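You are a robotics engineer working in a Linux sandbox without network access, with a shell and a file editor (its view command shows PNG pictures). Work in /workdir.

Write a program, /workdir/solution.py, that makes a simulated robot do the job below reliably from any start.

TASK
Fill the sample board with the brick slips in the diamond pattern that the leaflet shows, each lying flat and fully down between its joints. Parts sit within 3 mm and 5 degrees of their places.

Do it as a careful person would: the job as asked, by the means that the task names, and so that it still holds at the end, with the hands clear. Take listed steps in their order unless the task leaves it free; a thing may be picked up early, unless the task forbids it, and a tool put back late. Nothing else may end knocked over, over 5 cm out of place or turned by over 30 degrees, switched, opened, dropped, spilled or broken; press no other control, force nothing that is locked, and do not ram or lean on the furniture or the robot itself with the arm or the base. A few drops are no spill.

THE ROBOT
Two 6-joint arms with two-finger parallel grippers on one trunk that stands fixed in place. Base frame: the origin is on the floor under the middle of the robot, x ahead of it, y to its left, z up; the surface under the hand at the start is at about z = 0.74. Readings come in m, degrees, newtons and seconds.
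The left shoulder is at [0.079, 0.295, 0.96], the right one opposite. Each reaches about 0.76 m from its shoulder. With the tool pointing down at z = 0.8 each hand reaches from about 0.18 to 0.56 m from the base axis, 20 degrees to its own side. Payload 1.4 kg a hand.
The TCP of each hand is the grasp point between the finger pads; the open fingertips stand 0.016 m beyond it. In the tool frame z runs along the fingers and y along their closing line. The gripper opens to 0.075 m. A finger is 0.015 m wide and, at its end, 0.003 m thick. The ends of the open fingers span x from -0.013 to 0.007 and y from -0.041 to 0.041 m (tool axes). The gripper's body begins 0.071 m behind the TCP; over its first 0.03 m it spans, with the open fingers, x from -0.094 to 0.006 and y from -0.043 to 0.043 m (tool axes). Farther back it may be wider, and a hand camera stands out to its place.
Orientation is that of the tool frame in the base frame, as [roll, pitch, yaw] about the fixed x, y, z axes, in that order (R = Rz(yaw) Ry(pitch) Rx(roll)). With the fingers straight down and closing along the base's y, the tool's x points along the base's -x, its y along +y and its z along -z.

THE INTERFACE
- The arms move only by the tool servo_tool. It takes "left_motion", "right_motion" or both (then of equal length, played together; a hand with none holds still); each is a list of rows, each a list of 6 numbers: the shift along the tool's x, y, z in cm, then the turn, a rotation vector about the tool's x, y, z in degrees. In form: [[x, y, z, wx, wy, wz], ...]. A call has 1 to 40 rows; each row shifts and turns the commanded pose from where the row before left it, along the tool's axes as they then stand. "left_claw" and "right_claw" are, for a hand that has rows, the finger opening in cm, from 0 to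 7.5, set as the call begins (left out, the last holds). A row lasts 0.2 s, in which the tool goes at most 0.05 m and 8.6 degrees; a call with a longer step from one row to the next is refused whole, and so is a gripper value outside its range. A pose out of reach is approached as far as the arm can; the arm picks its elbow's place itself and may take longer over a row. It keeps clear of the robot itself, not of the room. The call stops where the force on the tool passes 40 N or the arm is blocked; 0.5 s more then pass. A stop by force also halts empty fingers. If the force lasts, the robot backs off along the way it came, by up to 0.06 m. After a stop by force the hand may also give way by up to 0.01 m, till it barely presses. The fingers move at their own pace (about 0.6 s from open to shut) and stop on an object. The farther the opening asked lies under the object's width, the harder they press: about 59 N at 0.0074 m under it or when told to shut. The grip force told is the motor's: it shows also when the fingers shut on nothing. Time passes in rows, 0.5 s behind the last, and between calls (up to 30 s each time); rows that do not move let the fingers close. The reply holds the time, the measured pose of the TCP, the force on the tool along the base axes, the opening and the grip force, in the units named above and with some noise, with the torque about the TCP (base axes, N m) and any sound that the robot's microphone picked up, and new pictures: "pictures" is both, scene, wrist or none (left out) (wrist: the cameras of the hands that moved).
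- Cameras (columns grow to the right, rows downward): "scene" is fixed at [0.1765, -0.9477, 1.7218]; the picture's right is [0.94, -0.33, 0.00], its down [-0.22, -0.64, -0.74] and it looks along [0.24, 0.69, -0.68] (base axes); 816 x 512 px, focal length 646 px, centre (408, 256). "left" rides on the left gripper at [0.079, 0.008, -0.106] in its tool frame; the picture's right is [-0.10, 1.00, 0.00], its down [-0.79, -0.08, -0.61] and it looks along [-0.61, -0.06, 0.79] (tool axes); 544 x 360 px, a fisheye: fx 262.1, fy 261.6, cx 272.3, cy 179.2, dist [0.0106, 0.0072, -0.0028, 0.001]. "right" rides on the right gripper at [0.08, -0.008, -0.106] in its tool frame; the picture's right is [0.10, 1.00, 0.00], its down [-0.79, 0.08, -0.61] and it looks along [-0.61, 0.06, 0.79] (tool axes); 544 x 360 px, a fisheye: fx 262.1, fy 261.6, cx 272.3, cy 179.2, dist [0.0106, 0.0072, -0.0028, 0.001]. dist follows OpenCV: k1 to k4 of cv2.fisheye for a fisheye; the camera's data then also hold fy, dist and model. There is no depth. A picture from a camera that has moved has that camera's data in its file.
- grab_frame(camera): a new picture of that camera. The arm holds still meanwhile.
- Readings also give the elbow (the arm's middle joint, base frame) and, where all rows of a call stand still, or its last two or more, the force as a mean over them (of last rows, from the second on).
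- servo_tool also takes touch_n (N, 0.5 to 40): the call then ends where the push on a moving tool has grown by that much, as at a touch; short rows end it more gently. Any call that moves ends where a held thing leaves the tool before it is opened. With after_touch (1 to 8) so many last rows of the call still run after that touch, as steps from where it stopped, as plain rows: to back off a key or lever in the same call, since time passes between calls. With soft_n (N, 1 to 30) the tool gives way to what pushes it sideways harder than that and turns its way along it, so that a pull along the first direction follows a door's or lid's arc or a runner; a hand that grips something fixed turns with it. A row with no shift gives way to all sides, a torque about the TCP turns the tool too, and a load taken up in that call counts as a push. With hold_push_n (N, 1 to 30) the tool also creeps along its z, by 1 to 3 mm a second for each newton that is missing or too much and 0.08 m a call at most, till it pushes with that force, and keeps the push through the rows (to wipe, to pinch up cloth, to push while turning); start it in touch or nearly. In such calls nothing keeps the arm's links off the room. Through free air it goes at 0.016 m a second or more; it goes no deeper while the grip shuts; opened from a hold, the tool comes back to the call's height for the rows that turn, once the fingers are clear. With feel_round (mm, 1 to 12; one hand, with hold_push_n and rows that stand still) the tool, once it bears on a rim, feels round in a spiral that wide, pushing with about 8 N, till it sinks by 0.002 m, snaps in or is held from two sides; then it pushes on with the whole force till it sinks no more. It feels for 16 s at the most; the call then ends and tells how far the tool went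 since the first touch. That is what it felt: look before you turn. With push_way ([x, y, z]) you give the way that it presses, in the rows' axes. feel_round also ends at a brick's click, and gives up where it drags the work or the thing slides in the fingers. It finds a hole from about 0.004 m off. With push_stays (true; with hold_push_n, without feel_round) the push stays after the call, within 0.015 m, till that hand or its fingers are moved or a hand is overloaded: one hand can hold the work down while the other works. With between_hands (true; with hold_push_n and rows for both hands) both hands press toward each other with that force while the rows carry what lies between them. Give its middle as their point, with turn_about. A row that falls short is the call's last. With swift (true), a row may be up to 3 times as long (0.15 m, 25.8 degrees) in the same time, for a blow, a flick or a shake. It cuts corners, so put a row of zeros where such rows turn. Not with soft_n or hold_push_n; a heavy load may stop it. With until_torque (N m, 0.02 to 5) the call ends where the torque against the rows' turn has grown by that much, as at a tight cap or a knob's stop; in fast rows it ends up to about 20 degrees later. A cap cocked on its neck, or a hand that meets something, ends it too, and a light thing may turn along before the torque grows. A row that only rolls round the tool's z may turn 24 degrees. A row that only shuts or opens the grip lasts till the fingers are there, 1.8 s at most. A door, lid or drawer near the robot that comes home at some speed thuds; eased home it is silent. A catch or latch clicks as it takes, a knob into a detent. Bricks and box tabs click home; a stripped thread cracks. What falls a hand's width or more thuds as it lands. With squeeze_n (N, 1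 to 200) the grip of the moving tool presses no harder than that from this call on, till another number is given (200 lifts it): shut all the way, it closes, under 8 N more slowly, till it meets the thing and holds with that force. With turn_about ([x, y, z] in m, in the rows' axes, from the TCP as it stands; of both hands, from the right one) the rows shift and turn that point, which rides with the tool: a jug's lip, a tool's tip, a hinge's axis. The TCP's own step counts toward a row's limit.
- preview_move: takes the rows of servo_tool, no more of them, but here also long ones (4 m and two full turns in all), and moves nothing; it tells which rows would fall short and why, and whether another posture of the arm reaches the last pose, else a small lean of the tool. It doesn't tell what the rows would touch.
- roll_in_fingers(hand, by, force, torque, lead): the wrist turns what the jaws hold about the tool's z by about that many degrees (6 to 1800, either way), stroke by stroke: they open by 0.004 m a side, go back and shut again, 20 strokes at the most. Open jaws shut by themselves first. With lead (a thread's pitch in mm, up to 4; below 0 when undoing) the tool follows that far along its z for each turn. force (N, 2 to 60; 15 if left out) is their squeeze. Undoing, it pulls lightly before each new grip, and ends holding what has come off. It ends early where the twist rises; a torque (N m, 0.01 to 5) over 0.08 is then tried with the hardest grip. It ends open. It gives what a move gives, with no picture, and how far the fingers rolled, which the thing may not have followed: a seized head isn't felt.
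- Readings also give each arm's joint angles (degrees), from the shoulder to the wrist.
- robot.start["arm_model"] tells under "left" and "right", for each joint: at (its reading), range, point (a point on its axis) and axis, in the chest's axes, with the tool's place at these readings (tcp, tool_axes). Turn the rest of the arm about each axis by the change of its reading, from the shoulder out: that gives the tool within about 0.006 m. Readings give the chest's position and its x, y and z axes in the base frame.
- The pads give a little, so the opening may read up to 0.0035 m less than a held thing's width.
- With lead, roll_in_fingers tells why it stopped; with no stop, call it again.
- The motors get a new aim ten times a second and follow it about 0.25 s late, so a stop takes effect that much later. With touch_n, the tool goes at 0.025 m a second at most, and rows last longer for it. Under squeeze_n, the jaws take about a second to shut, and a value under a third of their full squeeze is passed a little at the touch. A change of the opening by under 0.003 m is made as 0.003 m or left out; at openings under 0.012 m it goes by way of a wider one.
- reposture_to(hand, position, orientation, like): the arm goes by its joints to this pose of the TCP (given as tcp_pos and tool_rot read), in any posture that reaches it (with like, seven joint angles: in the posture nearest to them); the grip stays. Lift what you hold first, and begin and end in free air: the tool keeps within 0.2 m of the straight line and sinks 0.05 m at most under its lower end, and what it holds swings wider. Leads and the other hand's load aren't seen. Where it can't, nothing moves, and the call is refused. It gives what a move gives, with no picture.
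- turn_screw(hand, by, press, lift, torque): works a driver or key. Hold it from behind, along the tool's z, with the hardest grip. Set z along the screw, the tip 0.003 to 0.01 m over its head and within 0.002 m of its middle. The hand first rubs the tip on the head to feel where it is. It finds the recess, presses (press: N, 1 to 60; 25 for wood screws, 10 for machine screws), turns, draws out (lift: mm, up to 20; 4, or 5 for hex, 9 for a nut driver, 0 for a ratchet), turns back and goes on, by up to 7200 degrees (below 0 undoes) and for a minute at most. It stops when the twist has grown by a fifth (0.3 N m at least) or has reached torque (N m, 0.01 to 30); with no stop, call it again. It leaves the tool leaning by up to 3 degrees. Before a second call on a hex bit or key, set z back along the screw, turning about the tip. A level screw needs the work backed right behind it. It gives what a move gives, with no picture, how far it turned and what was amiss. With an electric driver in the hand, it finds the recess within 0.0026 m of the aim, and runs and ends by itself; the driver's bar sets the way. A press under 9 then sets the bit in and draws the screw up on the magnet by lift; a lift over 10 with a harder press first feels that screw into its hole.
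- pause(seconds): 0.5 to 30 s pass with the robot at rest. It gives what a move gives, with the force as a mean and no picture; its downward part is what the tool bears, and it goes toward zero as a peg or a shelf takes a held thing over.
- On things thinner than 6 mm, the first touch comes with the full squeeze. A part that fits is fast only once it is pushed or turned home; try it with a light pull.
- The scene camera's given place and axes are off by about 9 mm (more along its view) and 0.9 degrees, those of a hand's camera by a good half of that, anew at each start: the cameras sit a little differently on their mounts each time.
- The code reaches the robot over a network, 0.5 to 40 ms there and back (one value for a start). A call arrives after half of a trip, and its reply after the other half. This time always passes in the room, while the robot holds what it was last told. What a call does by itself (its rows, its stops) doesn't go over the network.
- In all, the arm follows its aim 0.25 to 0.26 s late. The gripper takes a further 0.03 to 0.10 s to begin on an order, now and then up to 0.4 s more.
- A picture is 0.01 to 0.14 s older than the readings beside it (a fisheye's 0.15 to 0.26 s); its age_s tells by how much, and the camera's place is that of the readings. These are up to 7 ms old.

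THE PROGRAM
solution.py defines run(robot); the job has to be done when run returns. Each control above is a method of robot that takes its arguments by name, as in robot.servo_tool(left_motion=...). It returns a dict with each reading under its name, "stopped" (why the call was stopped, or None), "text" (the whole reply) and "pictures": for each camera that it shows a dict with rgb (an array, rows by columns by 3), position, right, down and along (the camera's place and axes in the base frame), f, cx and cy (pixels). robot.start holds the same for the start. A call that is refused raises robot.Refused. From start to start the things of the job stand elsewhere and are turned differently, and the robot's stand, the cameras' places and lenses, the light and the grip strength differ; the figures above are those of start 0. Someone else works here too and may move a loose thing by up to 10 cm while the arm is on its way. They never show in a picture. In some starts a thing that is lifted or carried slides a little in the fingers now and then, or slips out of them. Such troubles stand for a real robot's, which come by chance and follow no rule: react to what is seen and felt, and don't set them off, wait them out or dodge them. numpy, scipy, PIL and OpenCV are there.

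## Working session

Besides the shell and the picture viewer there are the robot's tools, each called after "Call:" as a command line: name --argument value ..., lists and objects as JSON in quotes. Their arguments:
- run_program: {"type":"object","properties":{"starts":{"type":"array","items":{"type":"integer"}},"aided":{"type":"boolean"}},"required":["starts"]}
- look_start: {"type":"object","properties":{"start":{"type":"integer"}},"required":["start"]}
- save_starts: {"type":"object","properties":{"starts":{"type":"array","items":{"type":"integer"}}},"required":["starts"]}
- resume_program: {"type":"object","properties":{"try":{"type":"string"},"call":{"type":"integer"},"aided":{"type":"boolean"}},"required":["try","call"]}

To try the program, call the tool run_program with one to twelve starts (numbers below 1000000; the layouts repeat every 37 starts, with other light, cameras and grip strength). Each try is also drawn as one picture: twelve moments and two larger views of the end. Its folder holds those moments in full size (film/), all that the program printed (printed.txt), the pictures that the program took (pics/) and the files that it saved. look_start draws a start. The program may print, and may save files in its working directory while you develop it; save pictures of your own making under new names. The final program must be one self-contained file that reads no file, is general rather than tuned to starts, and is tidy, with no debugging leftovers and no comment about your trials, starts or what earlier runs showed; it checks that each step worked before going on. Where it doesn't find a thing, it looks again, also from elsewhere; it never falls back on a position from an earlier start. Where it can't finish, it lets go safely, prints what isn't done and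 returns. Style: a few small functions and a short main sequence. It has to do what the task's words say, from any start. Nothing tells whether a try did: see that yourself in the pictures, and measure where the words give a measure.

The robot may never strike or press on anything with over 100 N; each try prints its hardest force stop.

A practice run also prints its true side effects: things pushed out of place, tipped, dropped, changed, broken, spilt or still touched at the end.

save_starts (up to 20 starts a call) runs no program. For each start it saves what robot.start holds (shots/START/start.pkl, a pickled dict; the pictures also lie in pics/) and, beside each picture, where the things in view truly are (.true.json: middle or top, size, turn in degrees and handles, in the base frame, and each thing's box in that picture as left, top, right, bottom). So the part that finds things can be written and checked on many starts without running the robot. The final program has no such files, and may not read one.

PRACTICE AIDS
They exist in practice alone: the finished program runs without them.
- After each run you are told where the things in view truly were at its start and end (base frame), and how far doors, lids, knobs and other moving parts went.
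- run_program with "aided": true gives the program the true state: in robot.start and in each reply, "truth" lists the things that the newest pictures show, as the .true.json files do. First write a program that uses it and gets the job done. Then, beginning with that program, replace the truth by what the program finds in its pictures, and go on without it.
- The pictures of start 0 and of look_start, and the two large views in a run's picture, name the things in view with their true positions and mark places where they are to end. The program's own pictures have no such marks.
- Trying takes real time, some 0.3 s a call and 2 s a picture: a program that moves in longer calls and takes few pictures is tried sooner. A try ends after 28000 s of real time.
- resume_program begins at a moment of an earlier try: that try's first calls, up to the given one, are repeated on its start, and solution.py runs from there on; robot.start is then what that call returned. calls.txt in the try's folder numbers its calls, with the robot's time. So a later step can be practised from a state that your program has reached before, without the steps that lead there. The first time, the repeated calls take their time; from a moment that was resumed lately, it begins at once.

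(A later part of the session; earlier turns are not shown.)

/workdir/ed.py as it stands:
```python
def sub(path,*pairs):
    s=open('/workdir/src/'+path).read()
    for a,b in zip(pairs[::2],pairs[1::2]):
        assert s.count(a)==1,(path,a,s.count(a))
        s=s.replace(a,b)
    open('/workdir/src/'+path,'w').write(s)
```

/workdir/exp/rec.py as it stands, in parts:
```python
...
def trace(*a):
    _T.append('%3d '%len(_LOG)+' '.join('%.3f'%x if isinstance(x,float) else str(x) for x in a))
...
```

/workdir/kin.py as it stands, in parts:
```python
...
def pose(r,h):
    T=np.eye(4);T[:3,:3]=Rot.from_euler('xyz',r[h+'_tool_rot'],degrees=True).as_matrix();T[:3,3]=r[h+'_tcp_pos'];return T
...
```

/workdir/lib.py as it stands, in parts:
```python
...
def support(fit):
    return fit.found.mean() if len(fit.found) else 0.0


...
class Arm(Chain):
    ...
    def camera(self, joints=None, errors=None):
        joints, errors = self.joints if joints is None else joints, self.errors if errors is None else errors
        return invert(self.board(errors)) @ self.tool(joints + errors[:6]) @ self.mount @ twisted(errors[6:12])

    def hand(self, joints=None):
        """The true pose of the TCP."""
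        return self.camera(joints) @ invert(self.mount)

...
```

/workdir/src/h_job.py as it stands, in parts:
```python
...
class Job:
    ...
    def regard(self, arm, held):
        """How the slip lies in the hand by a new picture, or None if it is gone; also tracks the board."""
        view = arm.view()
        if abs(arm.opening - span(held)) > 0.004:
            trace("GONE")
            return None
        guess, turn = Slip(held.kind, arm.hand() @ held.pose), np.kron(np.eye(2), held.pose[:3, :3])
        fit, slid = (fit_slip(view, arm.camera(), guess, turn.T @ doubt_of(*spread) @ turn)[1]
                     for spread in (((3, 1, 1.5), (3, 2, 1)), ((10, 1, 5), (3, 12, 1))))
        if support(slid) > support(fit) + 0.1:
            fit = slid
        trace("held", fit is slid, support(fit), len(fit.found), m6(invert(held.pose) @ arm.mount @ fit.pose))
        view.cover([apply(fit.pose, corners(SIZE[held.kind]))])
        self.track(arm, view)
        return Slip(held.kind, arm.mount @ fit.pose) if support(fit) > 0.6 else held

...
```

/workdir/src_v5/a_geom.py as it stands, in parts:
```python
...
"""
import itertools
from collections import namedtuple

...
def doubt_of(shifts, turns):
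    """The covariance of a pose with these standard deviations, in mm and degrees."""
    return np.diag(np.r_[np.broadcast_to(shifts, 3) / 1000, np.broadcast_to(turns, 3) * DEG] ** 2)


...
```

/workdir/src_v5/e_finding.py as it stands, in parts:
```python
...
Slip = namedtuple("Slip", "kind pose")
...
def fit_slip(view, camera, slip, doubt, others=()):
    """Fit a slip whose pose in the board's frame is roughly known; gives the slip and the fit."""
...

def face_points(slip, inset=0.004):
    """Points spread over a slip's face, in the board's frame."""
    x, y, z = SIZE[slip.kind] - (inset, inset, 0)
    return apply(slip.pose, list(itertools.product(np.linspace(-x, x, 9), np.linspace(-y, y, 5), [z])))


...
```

```bash
cd /workdir && cat src/f_arm.py src/g_plan.py
```

```text
# ---------------------------------------------------------------- an arm that learns its errors

BOARD_GUESS = np.array([0.4, 0.0, 0.74 - TABLE])    # where to look first: on the table, within both arms' reach
# What may be off, and what changes from look to look: six joints, the camera's mount, the board's pose.
ERROR_SPREAD = np.r_[np.radians([1, 1.5, 1.5, 4, 4, 4]), [0.003] * 3, [0.6 * DEG] * 3,
                     0.2, 0.2, 0.01, [0.4 * DEG] * 2, 0.3]
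JITTER = np.r_[[0.15 * DEG] * 6, [0.0004] * 3, [0.05 * DEG] * 3, np.zeros(6)]
# How far each joint trails its command, and how much farther for each metre that the arm is stretched out.
FRICTION, FRICTION_BY_REACH = np.radians([[0.11, 0.05, 0.24, 0.15, 0.14, 0.13], [0, 1.45, 0, 0, 0, 0]])
STIFFNESS = np.array([80, 80, 80, 10, 10, 10])      # N m for each radian that a joint gives way
MOST_GIVE = 0.08                            # an arm that trails its command by much more counts as blocked
STILL = [[0.0] * 6]
HOVER = 0.05
# The plate that the robot is built on, which may overhang the table, and the room that the hand leaves round it.
STAND_MIDDLE, STAND_HALF = np.array([0, 0, 0.83]), np.array([0.16, 0.425, 0.04])
LEAST_BERTH, BERTH, WIDE_BERTH = (0.004, 0.012, 0.004), (0.007, 0.02, 0.008), (0.013, 1, 0.014)


class Arm(Chain):
    """An arm in the board's frame."""

    def __init__(self, robot, side):
        super().__init__(robot.start, side)
        self.robot, self.side, self.sign = robot, side, 1 if side == "left" else -1
        self.mount = invert(read_pose(robot.start, side)) @ View(robot.start["pictures"][side]).read_pose
        self.errors, self.lasting, self.doubt = np.zeros(18), np.zeros(18), np.diag(ERROR_SPREAD ** 2)
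        self.aim, self.sag, self.slack = self.zero, np.zeros(6), np.zeros(6)
        self.balance, self.in_step = 1.0, True
        self.failed = []                    # poses of the hand from which a move has not worked
        self.note(robot.start)

    def note(self, reply):
        self.reply, self.opening = reply, reply[self.side + "_grip_width"]
        self.joints = self.refine(np.radians(reply[self.side + "_joint angles"])[JOINTS], read_pose(reply, self.side))

    def board(self, errors=None):
        """The board's pose in the base frame."""
        return shifted(twisted((self.errors if errors is None else errors)[12:]), BOARD_GUESS)

    def camera(self, joints=None, errors=None):
        joints, errors = self.joints if joints is None else joints, self.errors if errors is None else errors
        return invert(self.board(errors)) @ self.tool(joints + errors[:6]) @ self.mount @ twisted(errors[6:12])

    def hand(self, joints=None):
        """The true pose of the TCP."""
        return self.camera(joints) @ invert(self.mount)

    def joints_for(self, hand, near=None):
        """The joint readings at which the TCP truly has this pose; None if there are none."""
        offsets = self.errors[:6]
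        tool = self.board() @ hand @ self.mount @ invert(self.mount @ twisted(self.errors[6:12]))
        joints = self.solve(tool, None if near is None else near + offsets)
        return None if joints is None else joints - offsets

    def expected_board(self, errors):
        """The board's pose in the camera's frame, and how it changes with each error."""
        camera = self.camera(errors=errors)
        slopes = [twist(camera @ invert(self.camera(errors=errors + 1e-6 * e))) / 1e-6 for e in np.eye(18)]
        return invert(camera), np.array(slopes).T

    def board_doubt(self):
        slopes = self.expected_board(self.errors)[1]
        return slopes @ (self.doubt + np.diag(JITTER ** 2)) @ slopes.T

    def learn(self, fit):
        """Take a sight of the board into the errors, as an iterated Kalman filter does."""
        pose, slopes = self.expected_board(self.lasting)
        miss = twist(invert(pose) @ fit.pose)
        surprise = miss @ np.linalg.solve(self.board_doubt() + fit.cov, miss) / 6
        jitter = np.diag(JITTER ** 2) * max(1, surprise)
        doubt = self.doubt + 0.04 * jitter
        total = doubt + jitter
        for _ in range(4):
            pose, slopes = self.expected_board(self.errors)
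            weights = slopes.T @ np.linalg.inv(slopes @ total @ slopes.T + fit.cov)
            news = weights @ (twist(invert(pose) @ fit.pose) + slopes @ (self.errors - self.lasting))
            self.errors = self.lasting + total @ news
        self.lasting = self.lasting + doubt @ news
        doubt = doubt - doubt @ weights @ slopes @ doubt
        self.doubt = (doubt + doubt.T) / 2

    def picture(self):
        return self.robot.grab_frame(camera=self.side)["pictures"][self.side]

    def fit_fingers(self):
        """Find where the camera truly sits by the fingers' outline; tells whether that was seen."""
        view, outline = View(self.picture()), finger_outline(self.opening)
        fit = align(view, invert(self.mount), lambda _: outline, doubt_of(6, 0.4))
        fit = align(view, fit.pose, lambda _: outline, doubt_of(1.5, 0.3))
        if support(fit) > 0.7:
            self.mount = invert(fit.pose)
        return support(fit) > 0.7

    def view(self):
        """A new picture, with the hand's own parts ruled out."""
        view = View(self.picture(), self.balance)
        view.cover([apply(invert(self.mount), solid) for solid in hand_solids(self.opening)])
        return view

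    def strain(self, hand, opening, rise=0.04, least_bend=26):
        """How near a pose, and the way up from it, come to the arm's limits: 0 if at ease, inf if beyond them."""
        if np.linalg.norm(apply(self.board(), hand[:3, 3]) - self.points[1]) > 0.76:
            return np.inf
        raised = self.joints_for(shifted(hand, EZ * rise))
        joints = None if raised is None else self.joints_for(hand, raised)
        if joints is None:
            return np.inf
        room = np.minimum(joints - self.limits[0], self.limits[1] - joints) - 4 * DEG
        room[2] = min(raised[2], joints[2]) - least_bend * DEG
        gap = min((np.abs(apply(self.tool(at), hand_points(opening)) - STAND_MIDDLE) - STAND_HALF - berth).max(1).min()
                  for at, berth in ((joints, BERTH), (raised, LEAST_BERTH)))
        camera_gap = min(self.camera_gap(joints), self.camera_gap(raised)) - 0.069
        ease = np.r_[room / np.radians([8, 8, 20, 8, 8, 8]), gap / 0.006, camera_gap / 0.012]
        failures = sum(alike(hand, failed, 0.015, 10) for failed in self.failed)
        return np.inf if ease.min() < 0 else np.clip(1 - ease, 0, 1).sum() + failures

    def call(self, control, **orders):
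        """Make a move; tells whether it ran through."""
        try:
            self.note(control(**orders))
        except self.robot.Refused as refusal:
            print("A move was refused:", refusal)
            return False
        if self.reply["stopped"] or "out of reach" in self.reply["text"]:
            trace("STOPPED", self.reply["stopped"], [line for line in self.reply["text"].split("\n") if "of reach" in line])
            self.aim, self.in_step = self.joints, False
            return False
        return True

    def servo(self, rows, claw=None):
        """Play rows, in as many calls as they need; tells whether they ran through."""
        for first in range(0, len(rows), 40):
            orders = {self.side + "_motion": rows[first:first + 40]}
            if claw is not None:
                orders[self.side + "_claw"] = 100 * claw
            if not self.call(self.robot.servo_tool, **orders):
                return False
        return True

    def reposture(self, position, orientation, **posture):
        """Go to a pose as it is read, which also makes the commanded pose known."""
        if self.call(self.robot.reposture_to, hand=self.side, position=position, orientation=orientation, **posture):
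            self.aim, self.in_step = self.refine(self.joints, pose_at(position, orientation)), True
            self.sag, self.slack = self.aim - self.joints, np.zeros(6)

    def get_in_step(self):
        """After a move that fell short, the commanded pose is only roughly known: command the present one."""
        for tries in range(4):
            if not self.in_step and tries:      # refused, as it is very near the robot's body: step away from that
                self.servo([[*((EX + EZ) @ self.tool(self.joints)[:3, :3]), 0, 0, 0]] + STILL)
                self.aim = self.joints + self.sag
            if not self.in_step:
                self.reposture(*(self.reply[self.side + key] for key in ("_tcp_pos", "_tool_rot")),
                               like=self.reply[self.side + "_joint angles"])

    def off_stand(self, joints, berth=LEAST_BERTH):
        """These joint angles or, if they take the hand too near the stand, those with which it passes ahead of it."""
        tool, half = self.tool(joints), STAND_HALF + berth
        points = apply(tool, hand_points(self.opening)) - STAND_MIDDLE
        inside = points[(np.abs(points) < half).all(1)]
        return self.refine(joints, shifted(tool, EX * (half[0] - inside[:, 0].min()))) if len(inside) else joints

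    def drive(self, path, step=0.01, claw=None, free=True):
        """Move through these joint angles, aiming past each by as much as weight and friction hold the joints back."""
        if any(goal is None for goal in path):
            return False
        rows, joints = [], self.joints
        for goal in path:
            way = np.clip((goal - joints) / (0.08 * DEG), -1, 1)
            friction = FRICTION + FRICTION_BY_REACH * np.linalg.norm(self.tool(goal)[:2, 3] - self.points[0, :2])
            self.slack = self.slack + np.abs(way) * (np.sign(way) * friction - self.slack)
            lead = self.sag + self.slack
            start, end = self.aim if rows else self.off_stand(joints + lead), self.off_stand(goal + lead)
            rows = (rows or self.rows(self.aim, start, 0.01)) + self.rows(start, end, step)
            self.aim, joints = end, goal
        if not self.servo(rows + STILL * (1 if joints[2] > 55 * DEG else 5), claw):
            return False
        if free:
            sag = self.aim - self.joints - self.slack
            droop = np.linalg.norm(self.jacobian(self.joints)[:3] @ sag)
            self.sag = sag / max(1, droop / 0.025, np.abs(sag).max() / (7 * DEG))
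        return True

    def miss(self, hand):
        """How far the ends of a slip between the fingers are from where this pose has them; height counts less."""
        points = np.array([[-0.04, 0, 0.02], [0.04, 0, 0.02]])
        return np.linalg.norm((apply(self.hand(), points) - apply(hand, points)) * (1, 1, 0.4), axis=1).max()

    def go(self, *hands, **manner):
        """Go a short way through these poses; tells whether nothing stopped the arm."""
        return self.drive([self.joints_for(hand, self.joints) for hand in hands], **manner)

    def drag(self, hand, way):
        """Press down with the fingertips at a pose and go along a way, aiming off by as much as the joints give."""
        path = []
        for share, pull in ((0, 0), (0, 5), (0.5, 5), (1, 5)):
            joints = self.joints_for(shifted(hand, share * way - 0.003 * EZ), self.joints)
            if joints is not None:
                slopes, push = self.jacobian(joints), (pull * unit(way) - 7 * EZ) @ hand[:3, :3]
                give = np.r_[push, np.cross(EZ * TIP, push)] @ slopes / STIFFNESS
                path.append(joints + give / max(1, np.linalg.norm(slopes[:3] @ give) / MOST_GIVE))
        if len(path) > 2 and self.drive(path[:1], step=0.006, free=False):
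            # The fingertips creep on what they drag, so the stroke is brisk.
            aims = [self.aim] + [self.off_stand(self.aim + joints - path[0]) for joints in path[1:]]
            self.aim = aims[-1]
            self.servo([row for a, b in zip(aims, aims[1:]) for row in self.rows(a, b, 0.025, 8 * DEG)] + STILL)
        trace("DRAG", m6(invert(shifted(hand, way)) @ self.hand()), (self.hand()[:3, 3] - hand[:3, 3]) * 1000, way * 1000, self.reply[self.side + "_ft_force"])

    def close_in(self, hand, heights, within):
        """Step down through these heights over a pose, correcting on the way; tells whether the last was met."""
        for i, height in enumerate(heights + heights[-1:] * 3):
            goal = shifted(hand, EZ * height)
            if not self.go(goal):
                return False
            if i + 1 >= len(heights) and self.miss(goal) < within:
                break
        return self.miss(goal) < 3 * within

    def reach_down(self, hand):
        """Take the open fingers down to a pose; tells whether they have got there."""
        return (self.close_in(hand, [0.024, 0.019], 0.002) and self.go(hand, free=False)
                and max(self.miss(hand), abs(self.hand()[2, 3] - hand[2, 3])) < 0.006)

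    def cleared(self, joints, points, lowest, wider=0.0, berth=BERTH):
        """These joint angles, changed so that points of the hand stay above a height and clear of the robot."""
        hand = self.hand(joints)
        up = max(0, lowest - apply(hand, points)[:, 2].min())
        outward = unit((self.tool(joints)[:3, 3] - self.points[0]) * (1, 1, 0))
        wider += 1.5 * max(0, 0.075 - self.camera_gap(joints))
        moved = self.joints_for(shifted(hand, wider * outward + up * EZ), joints)
        moved = self.off_stand(joints if moved is None else moved, berth)
        return np.clip(moved, *(self.limits + [[3 * DEG], [-3 * DEG]]))

    def travel(self, hands, lowest, load=(), **manner):
        """Go a long way through poses, keeping the hand and the points of its load above a height."""
        points, goals = np.vstack([hand_points(self.opening), *load]), [self.joints_for(hand) for hand in hands]
        for higher, wider in ((0, 0), (0, 0.04), (0.06, 0.04)) if goals[-1] is not None else ():
            self.get_in_step()
            path = [self.joints]
            for goal in (goal for goal in goals if goal is not None):
                path += list(np.linspace(path[-1], goal, 2 + int(np.abs(goal - path[-1]).max() / (12 * DEG)))[1:])
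            path = [self.cleared(joints, points, lowest + higher, wider, WIDE_BERTH) for joints in path[:-1]]
            if self.drive(path + [self.off_stand(goals[-1], WIDE_BERTH), goals[-1]], step=0.035, **manner):
                return True
            if self.reply["stopped"]:
                break
        return False

    def rise(self):
        """Lift the hand, at first in the plane of its fingers; at the end of its reach, by the shoulder alone."""
        hand = self.hand()
        back = shifted(hand, 0.018 * unit(EZ - hand[2, 1] * hand[:3, 1]))
        path = [self.joints_for(pose, self.joints) for pose in (back, shifted(back, EZ * (HOVER - 0.018)))]
        if any(joints is None for joints in path):
            path = [self.joints - 5 * DEG * np.eye(6)[1]]
        return self.drive(path[:-1] + [self.cleared(path[-1], hand_points(self.opening), -1)])

    def claw(self, opening):
        return self.servo(STILL * 3, claw=opening)


# ---------------------------------------------------------------- choosing grips and moves

# A slip to carry: how it lies in the hand, the hand's pose and opening to take it, and where it is to lie.
Carry = namedtuple("Carry", "arm slip hand opening held target")
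# A slip to slide with the shut fingertips: the hand's pose on its face or, to push it, beside it, and the way to go.
Slide = namedtuple("Slide", "arm slip hand way push")
NO_MOVE = (np.inf, None)
LABEL = frame(EZ * FULL[2], EZ * 90 * DEG)  # where a slip is passed from one grip to another
NUDGE = 0.018                               # a slip this near its pocket is slid into it
SLIDING = (0.02, 22)                        # a slide makes do with less rise and a straighter elbow than a pick
NEAREST, WIDEST = -0.15, 0.52               # slips are slid no nearer to the table's edges than this
ABOUT_TURN = frame(turn=EZ * np.pi)
TABLE_BOX = (frame(EZ * (TABLE - 0.106)), np.array([1, 1, 0.1]))
# All the room that the leaflet's easel may take up behind the board.
EASEL_BOX = (frame((0.19, 0, TABLE), EY * 27 * DEG) @ frame((0.1, 0, 0.14)), np.array([0.1, 0.28, 0.16]))


def downward(place, yaw, lean=0.0):
    """The hand with its fingertips on a place, leaning by so many degrees about its closing line."""
    return (frame(place, EZ * yaw * DEG) @ frame(turn=EX * np.pi) @ frame(turn=EY * lean * DEG)
            @ frame((-0.001, 0, -TIP)))


def hovers(arm, hand):
    """Whether the hand is about where a move to this pose begins."""
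    return alike(arm.hand(), shifted(hand, EZ * HOVER), 0.03, 30)


def cheapest(options):
    return min(options, key=lambda option: option[0], default=NO_MOVE)


def least_strain(arm, options, opening, way=None):
    """Of hand poses with costs, the one with least cost and strain from which the hand can also go on by a way."""
    best = NO_MOVE
    for cost, hand in sorted(options, key=lambda option: option[0]):
        if cost < best[0] and (way is None or arm.strain(shifted(hand, way), opening, *SLIDING) < np.inf):
            best = cheapest([best, (cost + arm.strain(hand, opening), hand)])
    return best


def span(held):
    """The width of a held slip between the fingers."""
    return 2 * np.abs(np.rint(held.pose[1, :3])) @ SIZE[held.kind]


def into_easel(hand, opening):
    """How deep the hand, above the slips, reaches into the room that the easel may take up."""
    points, (pose, half) = apply(hand, hand_points(opening)), EASEL_BOX
    return (half - np.abs(apply(invert(pose), points[points[:, 2] > 0.025]))).min(1).max(initial=0)


def grips(kind):
    """The ways in which a slip may lie in the hand, each with a cost, the best first."""
    options = []
    for lean, depth, yaw in itertools.product((0, -12, 12, -24, 24, -33, 33), (0.013, 0.008), (0, 90)):
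        if yaw == 0 or kind == "half":
            hand = downward(EZ * (SIZE[kind][2] - depth + 0.005 * abs(np.sin(lean * DEG))), yaw, lean)
            options.append(((lean / 28) ** 2 + 1.5 * (depth < 0.01) + 0.2 * (yaw > 0), Slip(kind, invert(hand))))
    return sorted(options, key=lambda option: option[0])


def best_pick(arm, slip, held, obstacles):
    """The cost, pose and opening of the hand that takes a slip into this grip."""
    for extra, room in ((0, 0.016), (1, 0.007)):
        opening, options = span(held) + room, []
        for turn, tilt in itertools.product((np.eye(4), ABOUT_TURN), (0, -8, 8)):
            tilted = frame(EZ * TIP, EX * tilt * DEG) @ frame(-EZ * TIP)
            hand = slip.pose @ turn @ invert(held.pose) @ tilted
            if not touches(apply(hand, hand_points(opening)), obstacles) and not into_easel(hand, opening):
                options.append((extra + abs(tilt) / 8 - 0.5 * hovers(arm, hand), hand))
        if options:
            return least_strain(arm, options, opening) + (opening,)
    return np.inf, None, None


def best_setting(arm, held, target):
    """The cost and pose of the hand that sets a held slip down: flat or, for reach, with one edge first."""
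    options = []
    for turn, side, tilt in itertools.product((np.eye(4), ABOUT_TURN), (-1, 1), (0, 6, 12, 20, 28)):
        across = side * np.rint(held.pose[1, :3]) * (1, 1, 0)
        low_edge = SIZE[held.kind] * (across - EZ)
        tipped = frame(low_edge, np.cross(EZ, across) * tilt * DEG) @ frame(-low_edge)
        hand = target @ turn @ tipped @ invert(held.pose)
        if apply(hand, BODY_POINTS)[:, 2].min() > 0.025:
            options.append((tilt / 8, hand))
    return least_strain(arm, options, span(held) + 0.007)


def obstacles_for(slip, slips):
    others = [other for other in slips if other is not slip]
    return slip_boxes(others, 0.0015) + [BOARD_BOX, TABLE_BOX]


def best_carry(arm, choices, target, slips):
    """The cheapest way for an arm to carry one of the slips, each with a cost, to a target."""
    best = NO_MOVE
    for grip_cost, held in grips(choices[0][1].kind):
        if grip_cost + cheapest(choices)[0] >= best[0]:
            break
        grip_cost += best_setting(arm, held, target)[0]
        for cost, slip in choices:
            if grip_cost + cost < best[0]:
                pick_cost, hand, opening = best_pick(arm, slip, held, obstacles_for(slip, slips))
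                best = cheapest([best, (grip_cost + cost + pick_cost, Carry(arm, slip, hand, opening, held, target))])
    return best


def fingertip_holds(arm, slip):
    """The best few poses in which an arm can set the shut fingertips on a slip's face, each with a cost."""
    out = (apply(arm.board(), slip.pose[:3, 3]) - arm.points[0]) @ arm.board()[:3, :3]
    yaw, options = np.degrees(np.arctan2(-out[1], -out[0])), []
    for spot in ((0, 0), (0.5, 0), (-0.5, 0), (0, 0.4), (0, -0.4), (0, 0.75), (0, -0.75)):
        place = apply(slip.pose, SIZE[slip.kind] * (*spot, 1))
        for lean, swing, roll in itertools.product((0, -15, 15, -25, 25, -35, 35, -40), (0, -35, 35),
                                                   (0, -45, 45, -90, 90)):
            rolled = frame(EX * 0.005 * np.sign(lean) * (roll == 0), EZ * roll * DEG)
            hand = downward(place, yaw + swing, lean) @ rolled
            if apply(hand, BODY_POINTS)[:, 2].min() > 0.012:
                cost = (lean / 28) ** 2 + (swing / 60) ** 2 + abs(roll) / 180 + any(spot) + 40 * into_easel(hand, 0)
                options.append((cost + 2 * arm.strain(hand, 0, *SLIDING), hand, place))
        if sum(option[0] < 1 for option in options) >= 3:
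            break
    return [option for option in sorted(options, key=lambda option: option[0])[:8] if option[0] < np.inf]


def best_slide(arm, slip, way, holds):
    """The cost and move by which an arm slides a slip along a way, pressing well behind its leading edge."""
    options, ahead = [], unit(way) @ slip.pose[:3, :3]
    for (cost, hand, place), back in itertools.product(holds, (0.008, 0.004, 0)):
        room = (SIZE[slip.kind] - np.sign(ahead) * apply(invert(slip.pose), place)) / (np.abs(ahead) + 1e-9)
        start = shifted(hand, -back * unit(way))
        if arm.strain(start, 0, *SLIDING) < np.inf:
            options.append((cost + (max(0, 0.033 - room[:2].min() - back) / 0.008) ** 2, shifted(start, way)))
    cost, hand = least_strain(arm, options, 0)
    return NO_MOVE if cost == np.inf else (cost, Slide(arm, slip, shifted(hand, -way), way, False))


def best_push(arm, slip, ahead, height, end):
    """The cost and move by which the shut fingertips, at a height, push a slip ahead till they are at `end`."""
    rear, options = (slip_corners(slip) @ ahead).min() - 0.004, []
    for yaw, lean, tilt in itertools.product(range(0, 360, 45), (0, -15, 15, -30, 30), (0, -12, 12, -24, 24, 36)):
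        hand = frame(slip.pose[:3, 3], EY * tilt * DEG) @ downward(np.zeros(3), yaw, lean)
        points = apply(hand, hand_points(0))
        tips = points[points[:, 2] < points[:, 2].min() + 0.009]
        hand = shifted(hand, ahead * (rear - (tips @ ahead).max()) + EZ * (height - tips[:, 2].min()))
        if apply(hand, BODY_POINTS)[:, 2].min() > 0.025 and not into_easel(hand, 0):
            options.append(((lean / 28) ** 2 + (tilt / 20) ** 2 + 0.5 * (yaw % 90 > 0), hand))
    way = ahead * (end - rear)
    cost, hand = least_strain(arm, options, 0, way)
    return NO_MOVE if cost == np.inf else (cost, Slide(arm, slip, hand, way, True))


def best_nudge(arm, slip, pocket):
    """The push that takes a slip off the joint it rests on; once it is down, the fingertips pass over it."""
    off = pocket.middle - slip.pose[:3, 3] + 0.06 * slip.pose[:3, 2]
    axis = np.abs(off[:2]).argmax()
    ahead = np.sign(off[axis]) * np.eye(3)[axis]
    return best_push(arm, slip, ahead, 0.0135, pocket.middle @ ahead - pocket.cell[axis] + 0.014)


def best_topple(arm, slip, slips):
    """The push that lays a steep slip flat: if possible downhill, and away from the board and other slips."""
    middle, height, options = slip.pose[:3, 3], max(0.014, slip_corners(slip)[:, 2].max() - 0.012), []
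    for side in (-1, 1):
        ahead = unit(side * slip.pose[:3, 2] * (1, 1, 0))
        fallen = Slip(slip.kind, shifted(slip.pose, 0.04 * ahead))
        cost, move = best_push(arm, slip, ahead, height, middle @ ahead + 0.025)
        cost += 4 * on_board(fallen) + 2 * touches(face_points(fallen, 0), obstacles_for(slip, slips))
        options.append((cost - 3 * side * slip.pose[2, 2], move))
    return cheapest(options)


def best_fetch(arm, slip, slips):
    """The cheapest slide over the table that brings a slip to where the arm can take it."""
    best, held, obstacles = NO_MOVE, grips(slip.kind)[0][1], obstacles_for(slip, slips)
    holds = fingertip_holds(arm, slip)
    for length, angle in itertools.product((0.05, 0.08, 0.11, 0.15), np.radians(np.arange(0, 360, 22.5))):
        way, cost = length * np.array([np.cos(angle), np.sin(angle), 0]), 10 * length + cheapest(holds)[0]
        stages = [Slip(slip.kind, shifted(slip.pose, share * way)) for share in (0.4, 0.7, 1, 1.15)]
        cost += sum(touches(face_points(stage, -0.003) - EZ * 0.01, obstacles) for stage in stages)
        x, y = stages[-1].pose[:2, 3]
        if cost < best[0] and not on_board(stages[-1]) and x > NEAREST and abs(y) < WIDEST:
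            early, late = (best_pick(arm, stage, held, obstacles)[0] for stage in stages[1:3])
            cost += late + min(1, early)
            if cost < best[0]:
                slide_cost, slide = best_slide(arm, slip, way, holds)
                best = cheapest([best, (cost + slide_cost - cheapest(holds)[0], slide)])
    return best


def nearly_home(slip, pocket):
    return np.linalg.norm(slip.pose[:2, 3] - pocket.middle[:2]) < NUDGE and abs(slip.pose[0, 0]) < np.sin(6 * DEG)


def best_remedy(arms, slip, pocket, slips):
    """The move for a slip that stands steeply, or that lies nearly in its pocket."""
    way = (pocket.middle - slip.pose[:3, 3]) * (1, 1, 0)
    if steep(slip):
        return cheapest([best_topple(arm, slip, slips) for arm in arms])
    if not nearly_home(slip, pocket):
        return NO_MOVE
    push = cheapest([best_nudge(arm, slip, pocket) for arm in arms])
    return push if push[1] else cheapest([best_slide(arm, slip, way, fingertip_holds(arm, slip)) for arm in arms])


def best_delivery(arms, choices, pocket, slips):
    """The cheapest move that puts one of the slips into the pocket, or within better reach for that."""
    best = cheapest([best_carry(arm, choices, pocket.seat, slips) for arm in arms])
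    off_label = [choice for choice in choices if np.linalg.norm(choice[1].pose[:2, 3]) > 0.02]
    for (extra, target), arm in itertools.product(((2.5, pocket.seat), (4, LABEL)), arms):
        if extra >= best[0] or not off_label:
            break
        if target is LABEL:
            cost, move = best_carry(arm, off_label, LABEL, slips)
            best = cheapest([best, (extra + cost, move)])
        reach = min(cost + best_setting(arm, held, target)[0] for cost, held in grips(pocket.kind)[:10])
        for _, slip in off_label:
            if extra + reach < best[0] and arm.sign * slip.pose[1, 3] > 0 and not nearly_home(slip, pocket):
                cost, move = best_fetch(arm, slip, slips)
                best = cheapest([best, (extra + reach + cost + 2 * (target is LABEL), move)])
    return best


def best_gaze(arm, point, distance):
    """The hand's pose from which the camera looks down on a point, past the shut fingers and the robot's stand."""
    sight, options = unit(np.array([-0.3, 0, 1])), []
    stand = (invert(arm.board()) @ frame(STAND_MIDDLE), STAND_HALF)
    surround = point * (1, 1, 0) + EZ * TABLE / 2 - np.outer((0.02, 0.03, 0.04), EX)
    for yaw, slant in itertools.product((90, -90, 135, -135, 180), (0, 15, 30, -20, -42)):
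        hand = frame(turn=-EY * slant * DEG) @ downward(np.zeros(3), yaw)
        hand = shifted(hand, point - apply(hand, arm.mount[:3, 3] + distance * sight))
        if not into_easel(hand, 0):
            hidden = behind_boxes(apply(hand, arm.mount[:3, 3]), surround, [stand]).sum()
            options.append((abs(slant) / 40 + 0.1 * (yaw != 90 * arm.sign) + hidden, hand))
    return least_strain(arm, options, 0)[1]
```

```bash
cd /workdir && cat t6.py; cp -r src src_v6; cat odd.sh tr.sh; ls runs | tail -15
```

```text
from dbg import *
import sys,copy
np.set_printoptions(precision=1,suppress=True,linewidth=220)
SP=((.5,.4),((3,1,1.5),(3,2,1)),((10,1,5),(3,12,1)))
def fitv(v,s,held,off,rule):
    cam=s['cam0'];hand=cam@invert(s['mount']);w=copy.copy(v)
    if held.kind=='grey':w.image=v.image+np.float32([0,0,off])
    guess,turn=Slip(held.kind,hand@held.pose),np.kron(np.eye(2),held.pose[:3,:3])
    F=[fit_slip(w,cam,guess,turn.T@doubt_of(*sp)@turn)[1] if b>-1 else None for sp,b in zip(SP,rule)]
    f=max([(support(f)+b,n,f) for n,(f,b) in enumerate(zip(F,rule)) if f is not None],key=lambda x:x[0])[2]
    return (Slip(held.kind,s['mount']@f.pose) if support(f)>.6 else held),support(f)
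V={'A':(0,(-9,0,-.1)),'B1':(1,(-9,0,-.1)),'B2':(2,(-9,0,-.1)),'C0':(0,(.0,0,-.1)),'C1':(1,(.0,0,-.1)),'C2':(2,(0,0,-.1)),'D1':(1,(.06,0,-.1)),'D2':(2,(.06,0,-.1))}
def one(run):
    out=[];T=open(rundir(run)+'/trace.txt').read().split('\n');picks=[int(l.split()[0]) for l in T if ' width ' in l];cur=None
    for s in states(run):
        if s['who']!='regard' or not s['held']:continue
        k=max(p for p in picks if p<=s['i']);first=k!=cur;cur=k
        if first:H={n:Slip(*s['held']) for n in V}
        v=view_of(s);row={}
        for n,(off,rule) in V.items():
            if H[n].kind!='grey' and off:continue
            new,sup=fitv(v,s,H[n],off,rule)
            d=m6(invert(H[n].pose)@new.pose);H[n]=new;row[n]=(d,sup)
        out.append((run,s['i'],s['held'][0],first,row))
    return out
if __name__=='__main__':
    from multiprocessing import Pool
    R=[os.path.basename(d) for d in sorted(glob.glob('runs/03[3489]_*')+glob.glob('runs/043_*')) if os.path.exists(d+'/st.pkl')]
    with Pool(2) as P:O=sum(P.map(one,R,1),[])
    pickle.dump(O,open('t6.pkl','wb'))
#!/bin/bash
for r in "$@"; do echo "== $r"; /workdir/tr.sh $r 0 9999 170 | awk '/STOPPED|MISSED|WIDE|OFFSET|GONE|NOPICK|NOSETTING|SEARCH|ASIDE|DOUBTED|INSPECT|remedy|Slide|DROP|DRAG|cpu|True, .[lr]|inf/ || (/DOWN/ && ($3>4 || $4>0))'; done
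#!/bin/bash
grep -v "^ *[0-9]* \(  go\|board\|width\|setting\|held\)" /workdir/runs/$1/trace.txt | sed 's/array//g; s/  */ /g' | awk -v a=${2:-0} -v b=${3:-9999} '$1>=a && $1<=b' | cut -c1-${4:-150}
039_start134
039_start58
039_start60
039_start81
039_start93
039_start97
040_start97
041_start97
042_start58
043_start134
043_start171
043_start51
043_start58
043_start84
043_start97
```

```bash
cd /workdir && python - <<'E'
from ed import sub
sub('a_geom.py','import itertools\n','import copy\nimport itertools\n')
sub('e_finding.py','''def face_points(slip''','''def fit_held(view, camera, hand, held):
    """Fit a slip in the hand: it may lie as before, a little otherwise, or have slid between the pads."""
    guess, turn, options = Slip(held.kind, hand @ held.pose), np.kron(np.eye(2), held.pose[:3, :3]), []
    if held.kind == "grey":                 # in the hand's shadow it is too dark to show its tinge of blue
        view = copy.copy(view)
        view.image = view.image + np.float32((0, 0, 2))
    for handicap, spread in ((0, (0.5, 0.4)), (0, ((3, 1, 1.5), (3, 2, 1))), (0.1, ((10, 1, 5), (3, 12, 1)))):
        fit = fit_slip(view, camera, guess, turn.T @ doubt_of(*spread) @ turn)[1]
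        options.append((support(fit) - handicap, fit))
    return max(options, key=lambda option: option[0])[1]


def face_points(slip''')
sub('h_job.py','''        guess, turn = Slip(held.kind, arm.hand() @ held.pose), np.kron(np.eye(2), held.pose[:3, :3])
        fit, slid = (fit_slip(view, arm.camera(), guess, turn.T @ doubt_of(*spread) @ turn)[1]
                     for spread in (((3, 1, 1.5), (3, 2, 1)), ((10, 1, 5), (3, 12, 1))))
        if support(slid) > support(fit) + 0.1:
            fit = slid
        trace("held", fit is slid, support''','''        fit = fit_held(view, arm.camera(), arm.hand(), held)
        trace("held", False, support''')
E
./mk.sh; cat exp/rec.py | head -80
```

```text
import pickle as _pk
np.set_printoptions(precision=1,suppress=True,linewidth=200,sign=' ')
_T=[];_LOG=[]
def m6(T):
    t=twist(T);return np.r_[t[:3]*1e3,t[3:]/DEG]
def trace(*a):
    _T.append('%3d '%len(_LOG)+' '.join('%.3f'%x if isinstance(x,float) else str(x) for x in a))
class _Rec:
    def __init__(s,r):s._r=r;s.start=r.start;s.Refused=r.Refused;_LOG.append(('start',{},s._slim(r.start)))
    def _slim(s,r):
        r=dict(r);r['pictures']={c:{k:v for k,v in p.items() if k!='rgb'} for c,p in (r.get('pictures') or {}).items()};return r
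    def __getattr__(s,n):
        def f(**k):
            try:r=getattr(s._r,n)(**k)
            except s._r.Refused as e:_LOG.append((n,k,{'refused':str(e)}));raise
            _LOG.append((n,k,s._slim(r)));return r
        return f
_run=run
def run(robot):
    import time;t0=time.process_time()
    try:_run(_Rec(robot))
    finally:
        trace('cpu',time.process_time()-t0)
        _pk.dump(_LOG,open('log.pkl','wb'));open('trace.txt','w').write('\n'.join(_T)+'\n')
_ST=[];_track=Job.track
def _tr(self,arm,view):
    pre=dict(cam0=arm.camera(),doubt=arm.board_doubt())
    ok=_track(self,arm,view);import sys;fr=sys._getframe(1)
    _ST.append(dict(pre,i=len(_LOG),side=arm.side,cam=arm.camera(),mount=arm.mount,opening=arm.opening,balance=arm.balance,filled=[p.filled for p in self.pockets],loose=[tuple(s) for s in self.loose],who=fr.f_code.co_name,board=arm.board(),errors=arm.errors,
       held=tuple(fr.f_locals['held']) if fr.f_locals.get('held') else None,pocket=self.pockets.index(fr.f_locals['pocket']) if 'pocket' in fr.f_locals else None))
    return ok
Job.track=_tr
_run2=run
def run(robot):
    try:_run2(robot)
    finally:_pk.dump(_ST,open('st.pkl','wb'))
_go=Arm.go
def _g(self,*hands,**k):
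    done=_go(self,*hands,**k)
    trace("  go", m6(invert(frame(hands[-1][:3, 3])) @ self.hand() @ invert(shifted(hands[-1], -hands[-1][:3, 3]))), self.reply[self.side + "_ft_force"])
    return done
Arm.go=_g
```

Call:
run_program --starts '[61,208,245,123]' --aided false

```text
start 61: the program ran to its end; ended at 1215 s after 527 calls; force stops 0; side effects: none; picture: runs/044_start61/film.png
truly, at the start (base frame, m): red brick slip middle [0.486, -0.267, 0.75], turned -102.0 degrees; yellow brick slip middle [0.298, 0.389, 0.75], turned -88.0 degrees; red brick slip middle [0.208, -0.423, 0.75], turned -76.0 degrees; red half slip middle [0.481, -0.394, 0.75], turned -57.0 degrees; grey brick slip middle [0.298, 0.257, 0.75], turned -96.0 degrees; grey brick slip middle [0.301, -0.254, 0.75], turned -92.0 degrees; red half slip middle [0.549, 0.383, 0.75], turned -86.0 degrees; grey brick slip middle [0.288, -0.398, 0.75], turned -91.0 degrees; grey brick slip middle [0.392, -0.269, 0.75], turned -104.0 degrees; red half slip middle [0.396, -0.395, 0.75], turned -178.0 degrees; grey brick slip middle [0.566, 0.262, 0.75], turned -114.0 degrees; grey brick slip middle [0.205, -0.259, 0.75], turned -106.0 degrees; red half slip middle [0.446, 0.379, 0.75], turned -78.0 degrees; red brick slip middle [0.421, 0.266, 0.75], turned -115.0 degrees; yellow brick slip middle [0.216, 0.266, 0.75], turned -97.0 degrees; red brick slip middle [0.191, 0.426, 0.75], turned -106.0 degrees
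truly, at the end (base frame, m): red brick slip middle [0.445, -0.109, 0.762], turned 90.0 degrees; yellow brick slip middle [0.445, 0.0, 0.762], turned -91.0 degrees; red brick slip middle [0.205, -0.109, 0.762], turned 90.0 degrees; red half slip middle [0.384, -0.137, 0.762], turned 90.0 degrees; grey brick slip middle [0.385, 0.055, 0.762], turned -90.0 degrees; grey brick slip middle [0.324, -0.109, 0.762], turned 90.0 degrees; red half slip middle [0.385, 0.137, 0.762], turned -90.0 degrees; grey brick slip middle [0.326, 0.11, 0.762], turned 90.0 degrees; grey brick slip middle [0.384, -0.054, 0.762], turned 90.0 degrees; red half slip middle [0.264, -0.137, 0.762], turned -90.0 degrees; grey brick slip middle [0.265, 0.055, 0.762], turned 90.0 degrees; grey brick slip middle [0.265, -0.055, 0.762], turned -91.0 degrees; red half slip middle [0.265, 0.137, 0.762], turned -90.0 degrees; red brick slip middle [0.446, 0.11, 0.762], turned 90.0 degrees; yellow brick slip middle [0.205, 0.0, 0.762], turned -90.0 degrees; red brick slip middle [0.204, 0.11, 0.762], turned 90.0 degrees

start 208: the program ran to its end; ended at 1417 s after 571 calls; force stops 0; side effects: none; picture: runs/044_start208/film.png
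truly, at the start (base frame, m): red brick slip middle [0.571, -0.157, 0.75], turned -111.0 degrees; yellow brick slip middle [0.284, 0.448, 0.75], turned -93.0 degrees; red brick slip middle [0.204, -0.372, 0.75], turned -69.0 degrees; red half slip middle [0.514, -0.308, 0.75], turned -94.0 degrees; grey brick slip middle [0.281, 0.307, 0.75], turned -103.0 degrees; grey brick slip middle [0.276, -0.227, 0.75], turned -96.0 degrees; red half slip middle [0.388, 0.49, 0.75], turned -83.0 degrees; grey brick slip middle [0.287, -0.355, 0.75], turned -88.0 degrees; grey brick slip middle [0.42, -0.233, 0.75], turned -94.0 degrees; red half slip middle [0.36, -0.333, 0.75], turned -73.0 degrees; grey brick slip middle [0.557, 0.185, 0.75], turned -93.0 degrees; grey brick slip middle [0.187, -0.226, 0.75], turned -86.0 degrees; red half slip middle [0.48, 0.37, 0.75], turned -109.0 degrees; red brick slip middle [0.395, 0.332, 0.75], turned -81.0 degrees; yellow brick slip middle [0.178, 0.316, 0.75], turned -92.0 degrees; red brick slip middle [0.166, 0.483, 0.75], turned -105.0 degrees
truly, at the end (base frame, m): red brick slip middle [0.205, 0.16, 0.762], turned -90.0 degrees; yellow brick slip middle [0.445, 0.05, 0.762], turned 90.0 degrees; red brick slip middle [0.205, -0.06, 0.762], turned 90.0 degrees; red half slip middle [0.385, -0.087, 0.762], turned 90.0 degrees; grey brick slip middle [0.384, 0.105, 0.762], turned -90.0 degrees; grey brick slip middle [0.325, 0.16, 0.762], turned -90.0 degrees; red half slip middle [0.264, -0.087, 0.762], turned -90.0 degrees; grey brick slip middle [0.325, -0.059, 0.762], turned 90.0 degrees; grey brick slip middle [0.384, -0.005, 0.762], turned 90.0 degrees; red half slip middle [0.266, 0.188, 0.762], turned 90.0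 degrees; grey brick slip middle [0.265, 0.105, 0.762], turned 90.0 degrees; grey brick slip middle [0.265, -0.004, 0.762], turned 90.0 degrees; red half slip middle [0.386, 0.187, 0.762], turned 90.0 degrees; red brick slip middle [0.446, -0.06, 0.762], turned -90.0 degrees; yellow brick slip middle [0.205, 0.05, 0.762], turned 91.0 degrees; red brick slip middle [0.446, 0.16, 0.762], turned 90.0 degrees

start 245: the program ran to its end; ended at 1422 s after 562 calls; force stops 0; side effects: none; picture: runs/044_start245/film.png
truly, at the start (base frame, m): red brick slip middle [0.571, -0.157, 0.75], turned -111.0 degrees; yellow brick slip middle [0.284, 0.448, 0.75], turned -93.0 degrees; red brick slip middle [0.204, -0.372, 0.75], turned -69.0 degrees; red half slip middle [0.514, -0.308, 0.75], turned -94.0 degrees; grey brick slip middle [0.281, 0.307, 0.75], turned -103.0 degrees; grey brick slip middle [0.276, -0.227, 0.75], turned -96.0 degrees; red half slip middle [0.388, 0.49, 0.75], turned -83.0 degrees; grey brick slip middle [0.287, -0.355, 0.75], turned -88.0 degrees; grey brick slip middle [0.42, -0.233, 0.75], turned -94.0 degrees; red half slip middle [0.36, -0.333, 0.75], turned -73.0 degrees; grey brick slip middle [0.557, 0.185, 0.75], turned -93.0 degrees; grey brick slip middle [0.187, -0.226, 0.75], turned -86.0 degrees; red half slip middle [0.48, 0.37, 0.75], turned -109.0 degrees; red brick slip middle [0.395, 0.332, 0.75], turned -81.0 degrees; yellow brick slip middle [0.178, 0.316, 0.75], turned -92.0 degrees; red brick slip middle [0.166, 0.483, 0.75], turned -105.0 degrees
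truly, at the end (base frame, m): red brick slip middle [0.205, 0.16, 0.762], turned -90.0 degrees; yellow brick slip middle [0.446, 0.05, 0.762], turned 90.0 degrees; red brick slip middle [0.205, -0.06, 0.762], turned 90.0 degrees; red half slip middle [0.385, -0.087, 0.762], turned 90.0 degrees; grey brick slip middle [0.384, 0.104, 0.762], turned -90.0 degrees; grey brick slip middle [0.324, 0.16, 0.762], turned -90.0 degrees; red half slip middle [0.265, -0.087, 0.762], turned 91.0 degrees; grey brick slip middle [0.325, -0.059, 0.762], turned 90.0 degrees; grey brick slip middle [0.385, -0.004, 0.762], turned 90.0 degrees; red half slip middle [0.264, 0.187, 0.762], turned 90.0 degrees; grey brick slip middle [0.265, 0.106, 0.762], turned 90.0 degrees; grey brick slip middle [0.265, -0.005, 0.762], turned 89.0 degrees; red half slip middle [0.385, 0.187, 0.762], turned 90.0 degrees; red brick slip middle [0.445, -0.059, 0.762], turned -90.0 degrees; yellow brick slip middle [0.205, 0.051, 0.762], turned 90.0 degrees; red brick slip middle [0.444, 0.16, 0.762], turned 90.0 degrees

start 123: the program ran to its end; ended at 955 s after 450 calls; force stops 0; side effects: none; picture: runs/044_start123/film.png
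truly, at the start (base frame, m): red brick slip middle [0.582, -0.15, 0.75], turned 142.0 degrees; yellow brick slip middle [0.399, 0.544, 0.75], turned -86.0 degrees; red brick slip middle [0.303, -0.314, 0.75], turned -94.0 degrees; red half slip middle [0.605, -0.3, 0.75], turned -125.0 degrees; grey brick slip middle [0.394, 0.382, 0.75], turned -86.0 degrees; grey brick slip middle [0.396, -0.178, 0.75], turned -87.0 degrees; red half slip middle [0.612, 0.475, 0.75], turned 175.0 degrees; grey brick slip middle [0.385, -0.306, 0.75], turned -87.0 degrees; grey brick slip middle [0.482, -0.174, 0.75], turned -88.0 degrees; red half slip middle [0.478, -0.313, 0.75], turned -118.0 degrees; grey brick slip middle [0.64, 0.346, 0.75], turned -87.0 degrees; grey brick slip middle [0.27, -0.191, 0.75], turned -102.0 degrees; red half slip middle [0.532, 0.51, 0.75], turned -115.0 degrees; red brick slip middle [0.512, 0.359, 0.75], turned -99.0 degrees; yellow brick slip middle [0.308, 0.378, 0.75], turned -102.0 degrees; red brick slip middle [0.297, 0.533, 0.75], turned -102.0 degrees
truly, at the end (base frame, m): red brick slip middle [0.544, -0.009, 0.762], turned -90.0 degrees; yellow brick slip middle [0.305, 0.1, 0.762], turned 90.0 degrees; red brick slip middle [0.304, -0.009, 0.762], turned 90.0 degrees; red half slip middle [0.364, -0.037, 0.762], turned -90.0 degrees; grey brick slip middle [0.484, 0.045, 0.762], turned -90.0 degrees; grey brick slip middle [0.425, 0.211, 0.762], turned -90.0 degrees; red half slip middle [0.365, 0.238, 0.762], turned 90.0 degrees; grey brick slip middle [0.365, 0.045, 0.762], turned 90.0 degrees; grey brick slip middle [0.425, -0.009, 0.762], turned 90.0 degrees; red half slip middle [0.484, -0.037, 0.762], turned -90.0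 degrees; grey brick slip middle [0.365, 0.154, 0.762], turned -90.0 degrees; grey brick slip middle [0.485, 0.155, 0.762], turned -90.0 degrees; red half slip middle [0.485, 0.238, 0.762], turned 90.0 degrees; red brick slip middle [0.546, 0.21, 0.762], turned -90.0 degrees; yellow brick slip middle [0.544, 0.101, 0.762], turned 90.0 degrees; red brick slip middle [0.305, 0.209, 0.762], turned 90.0 degrees
```

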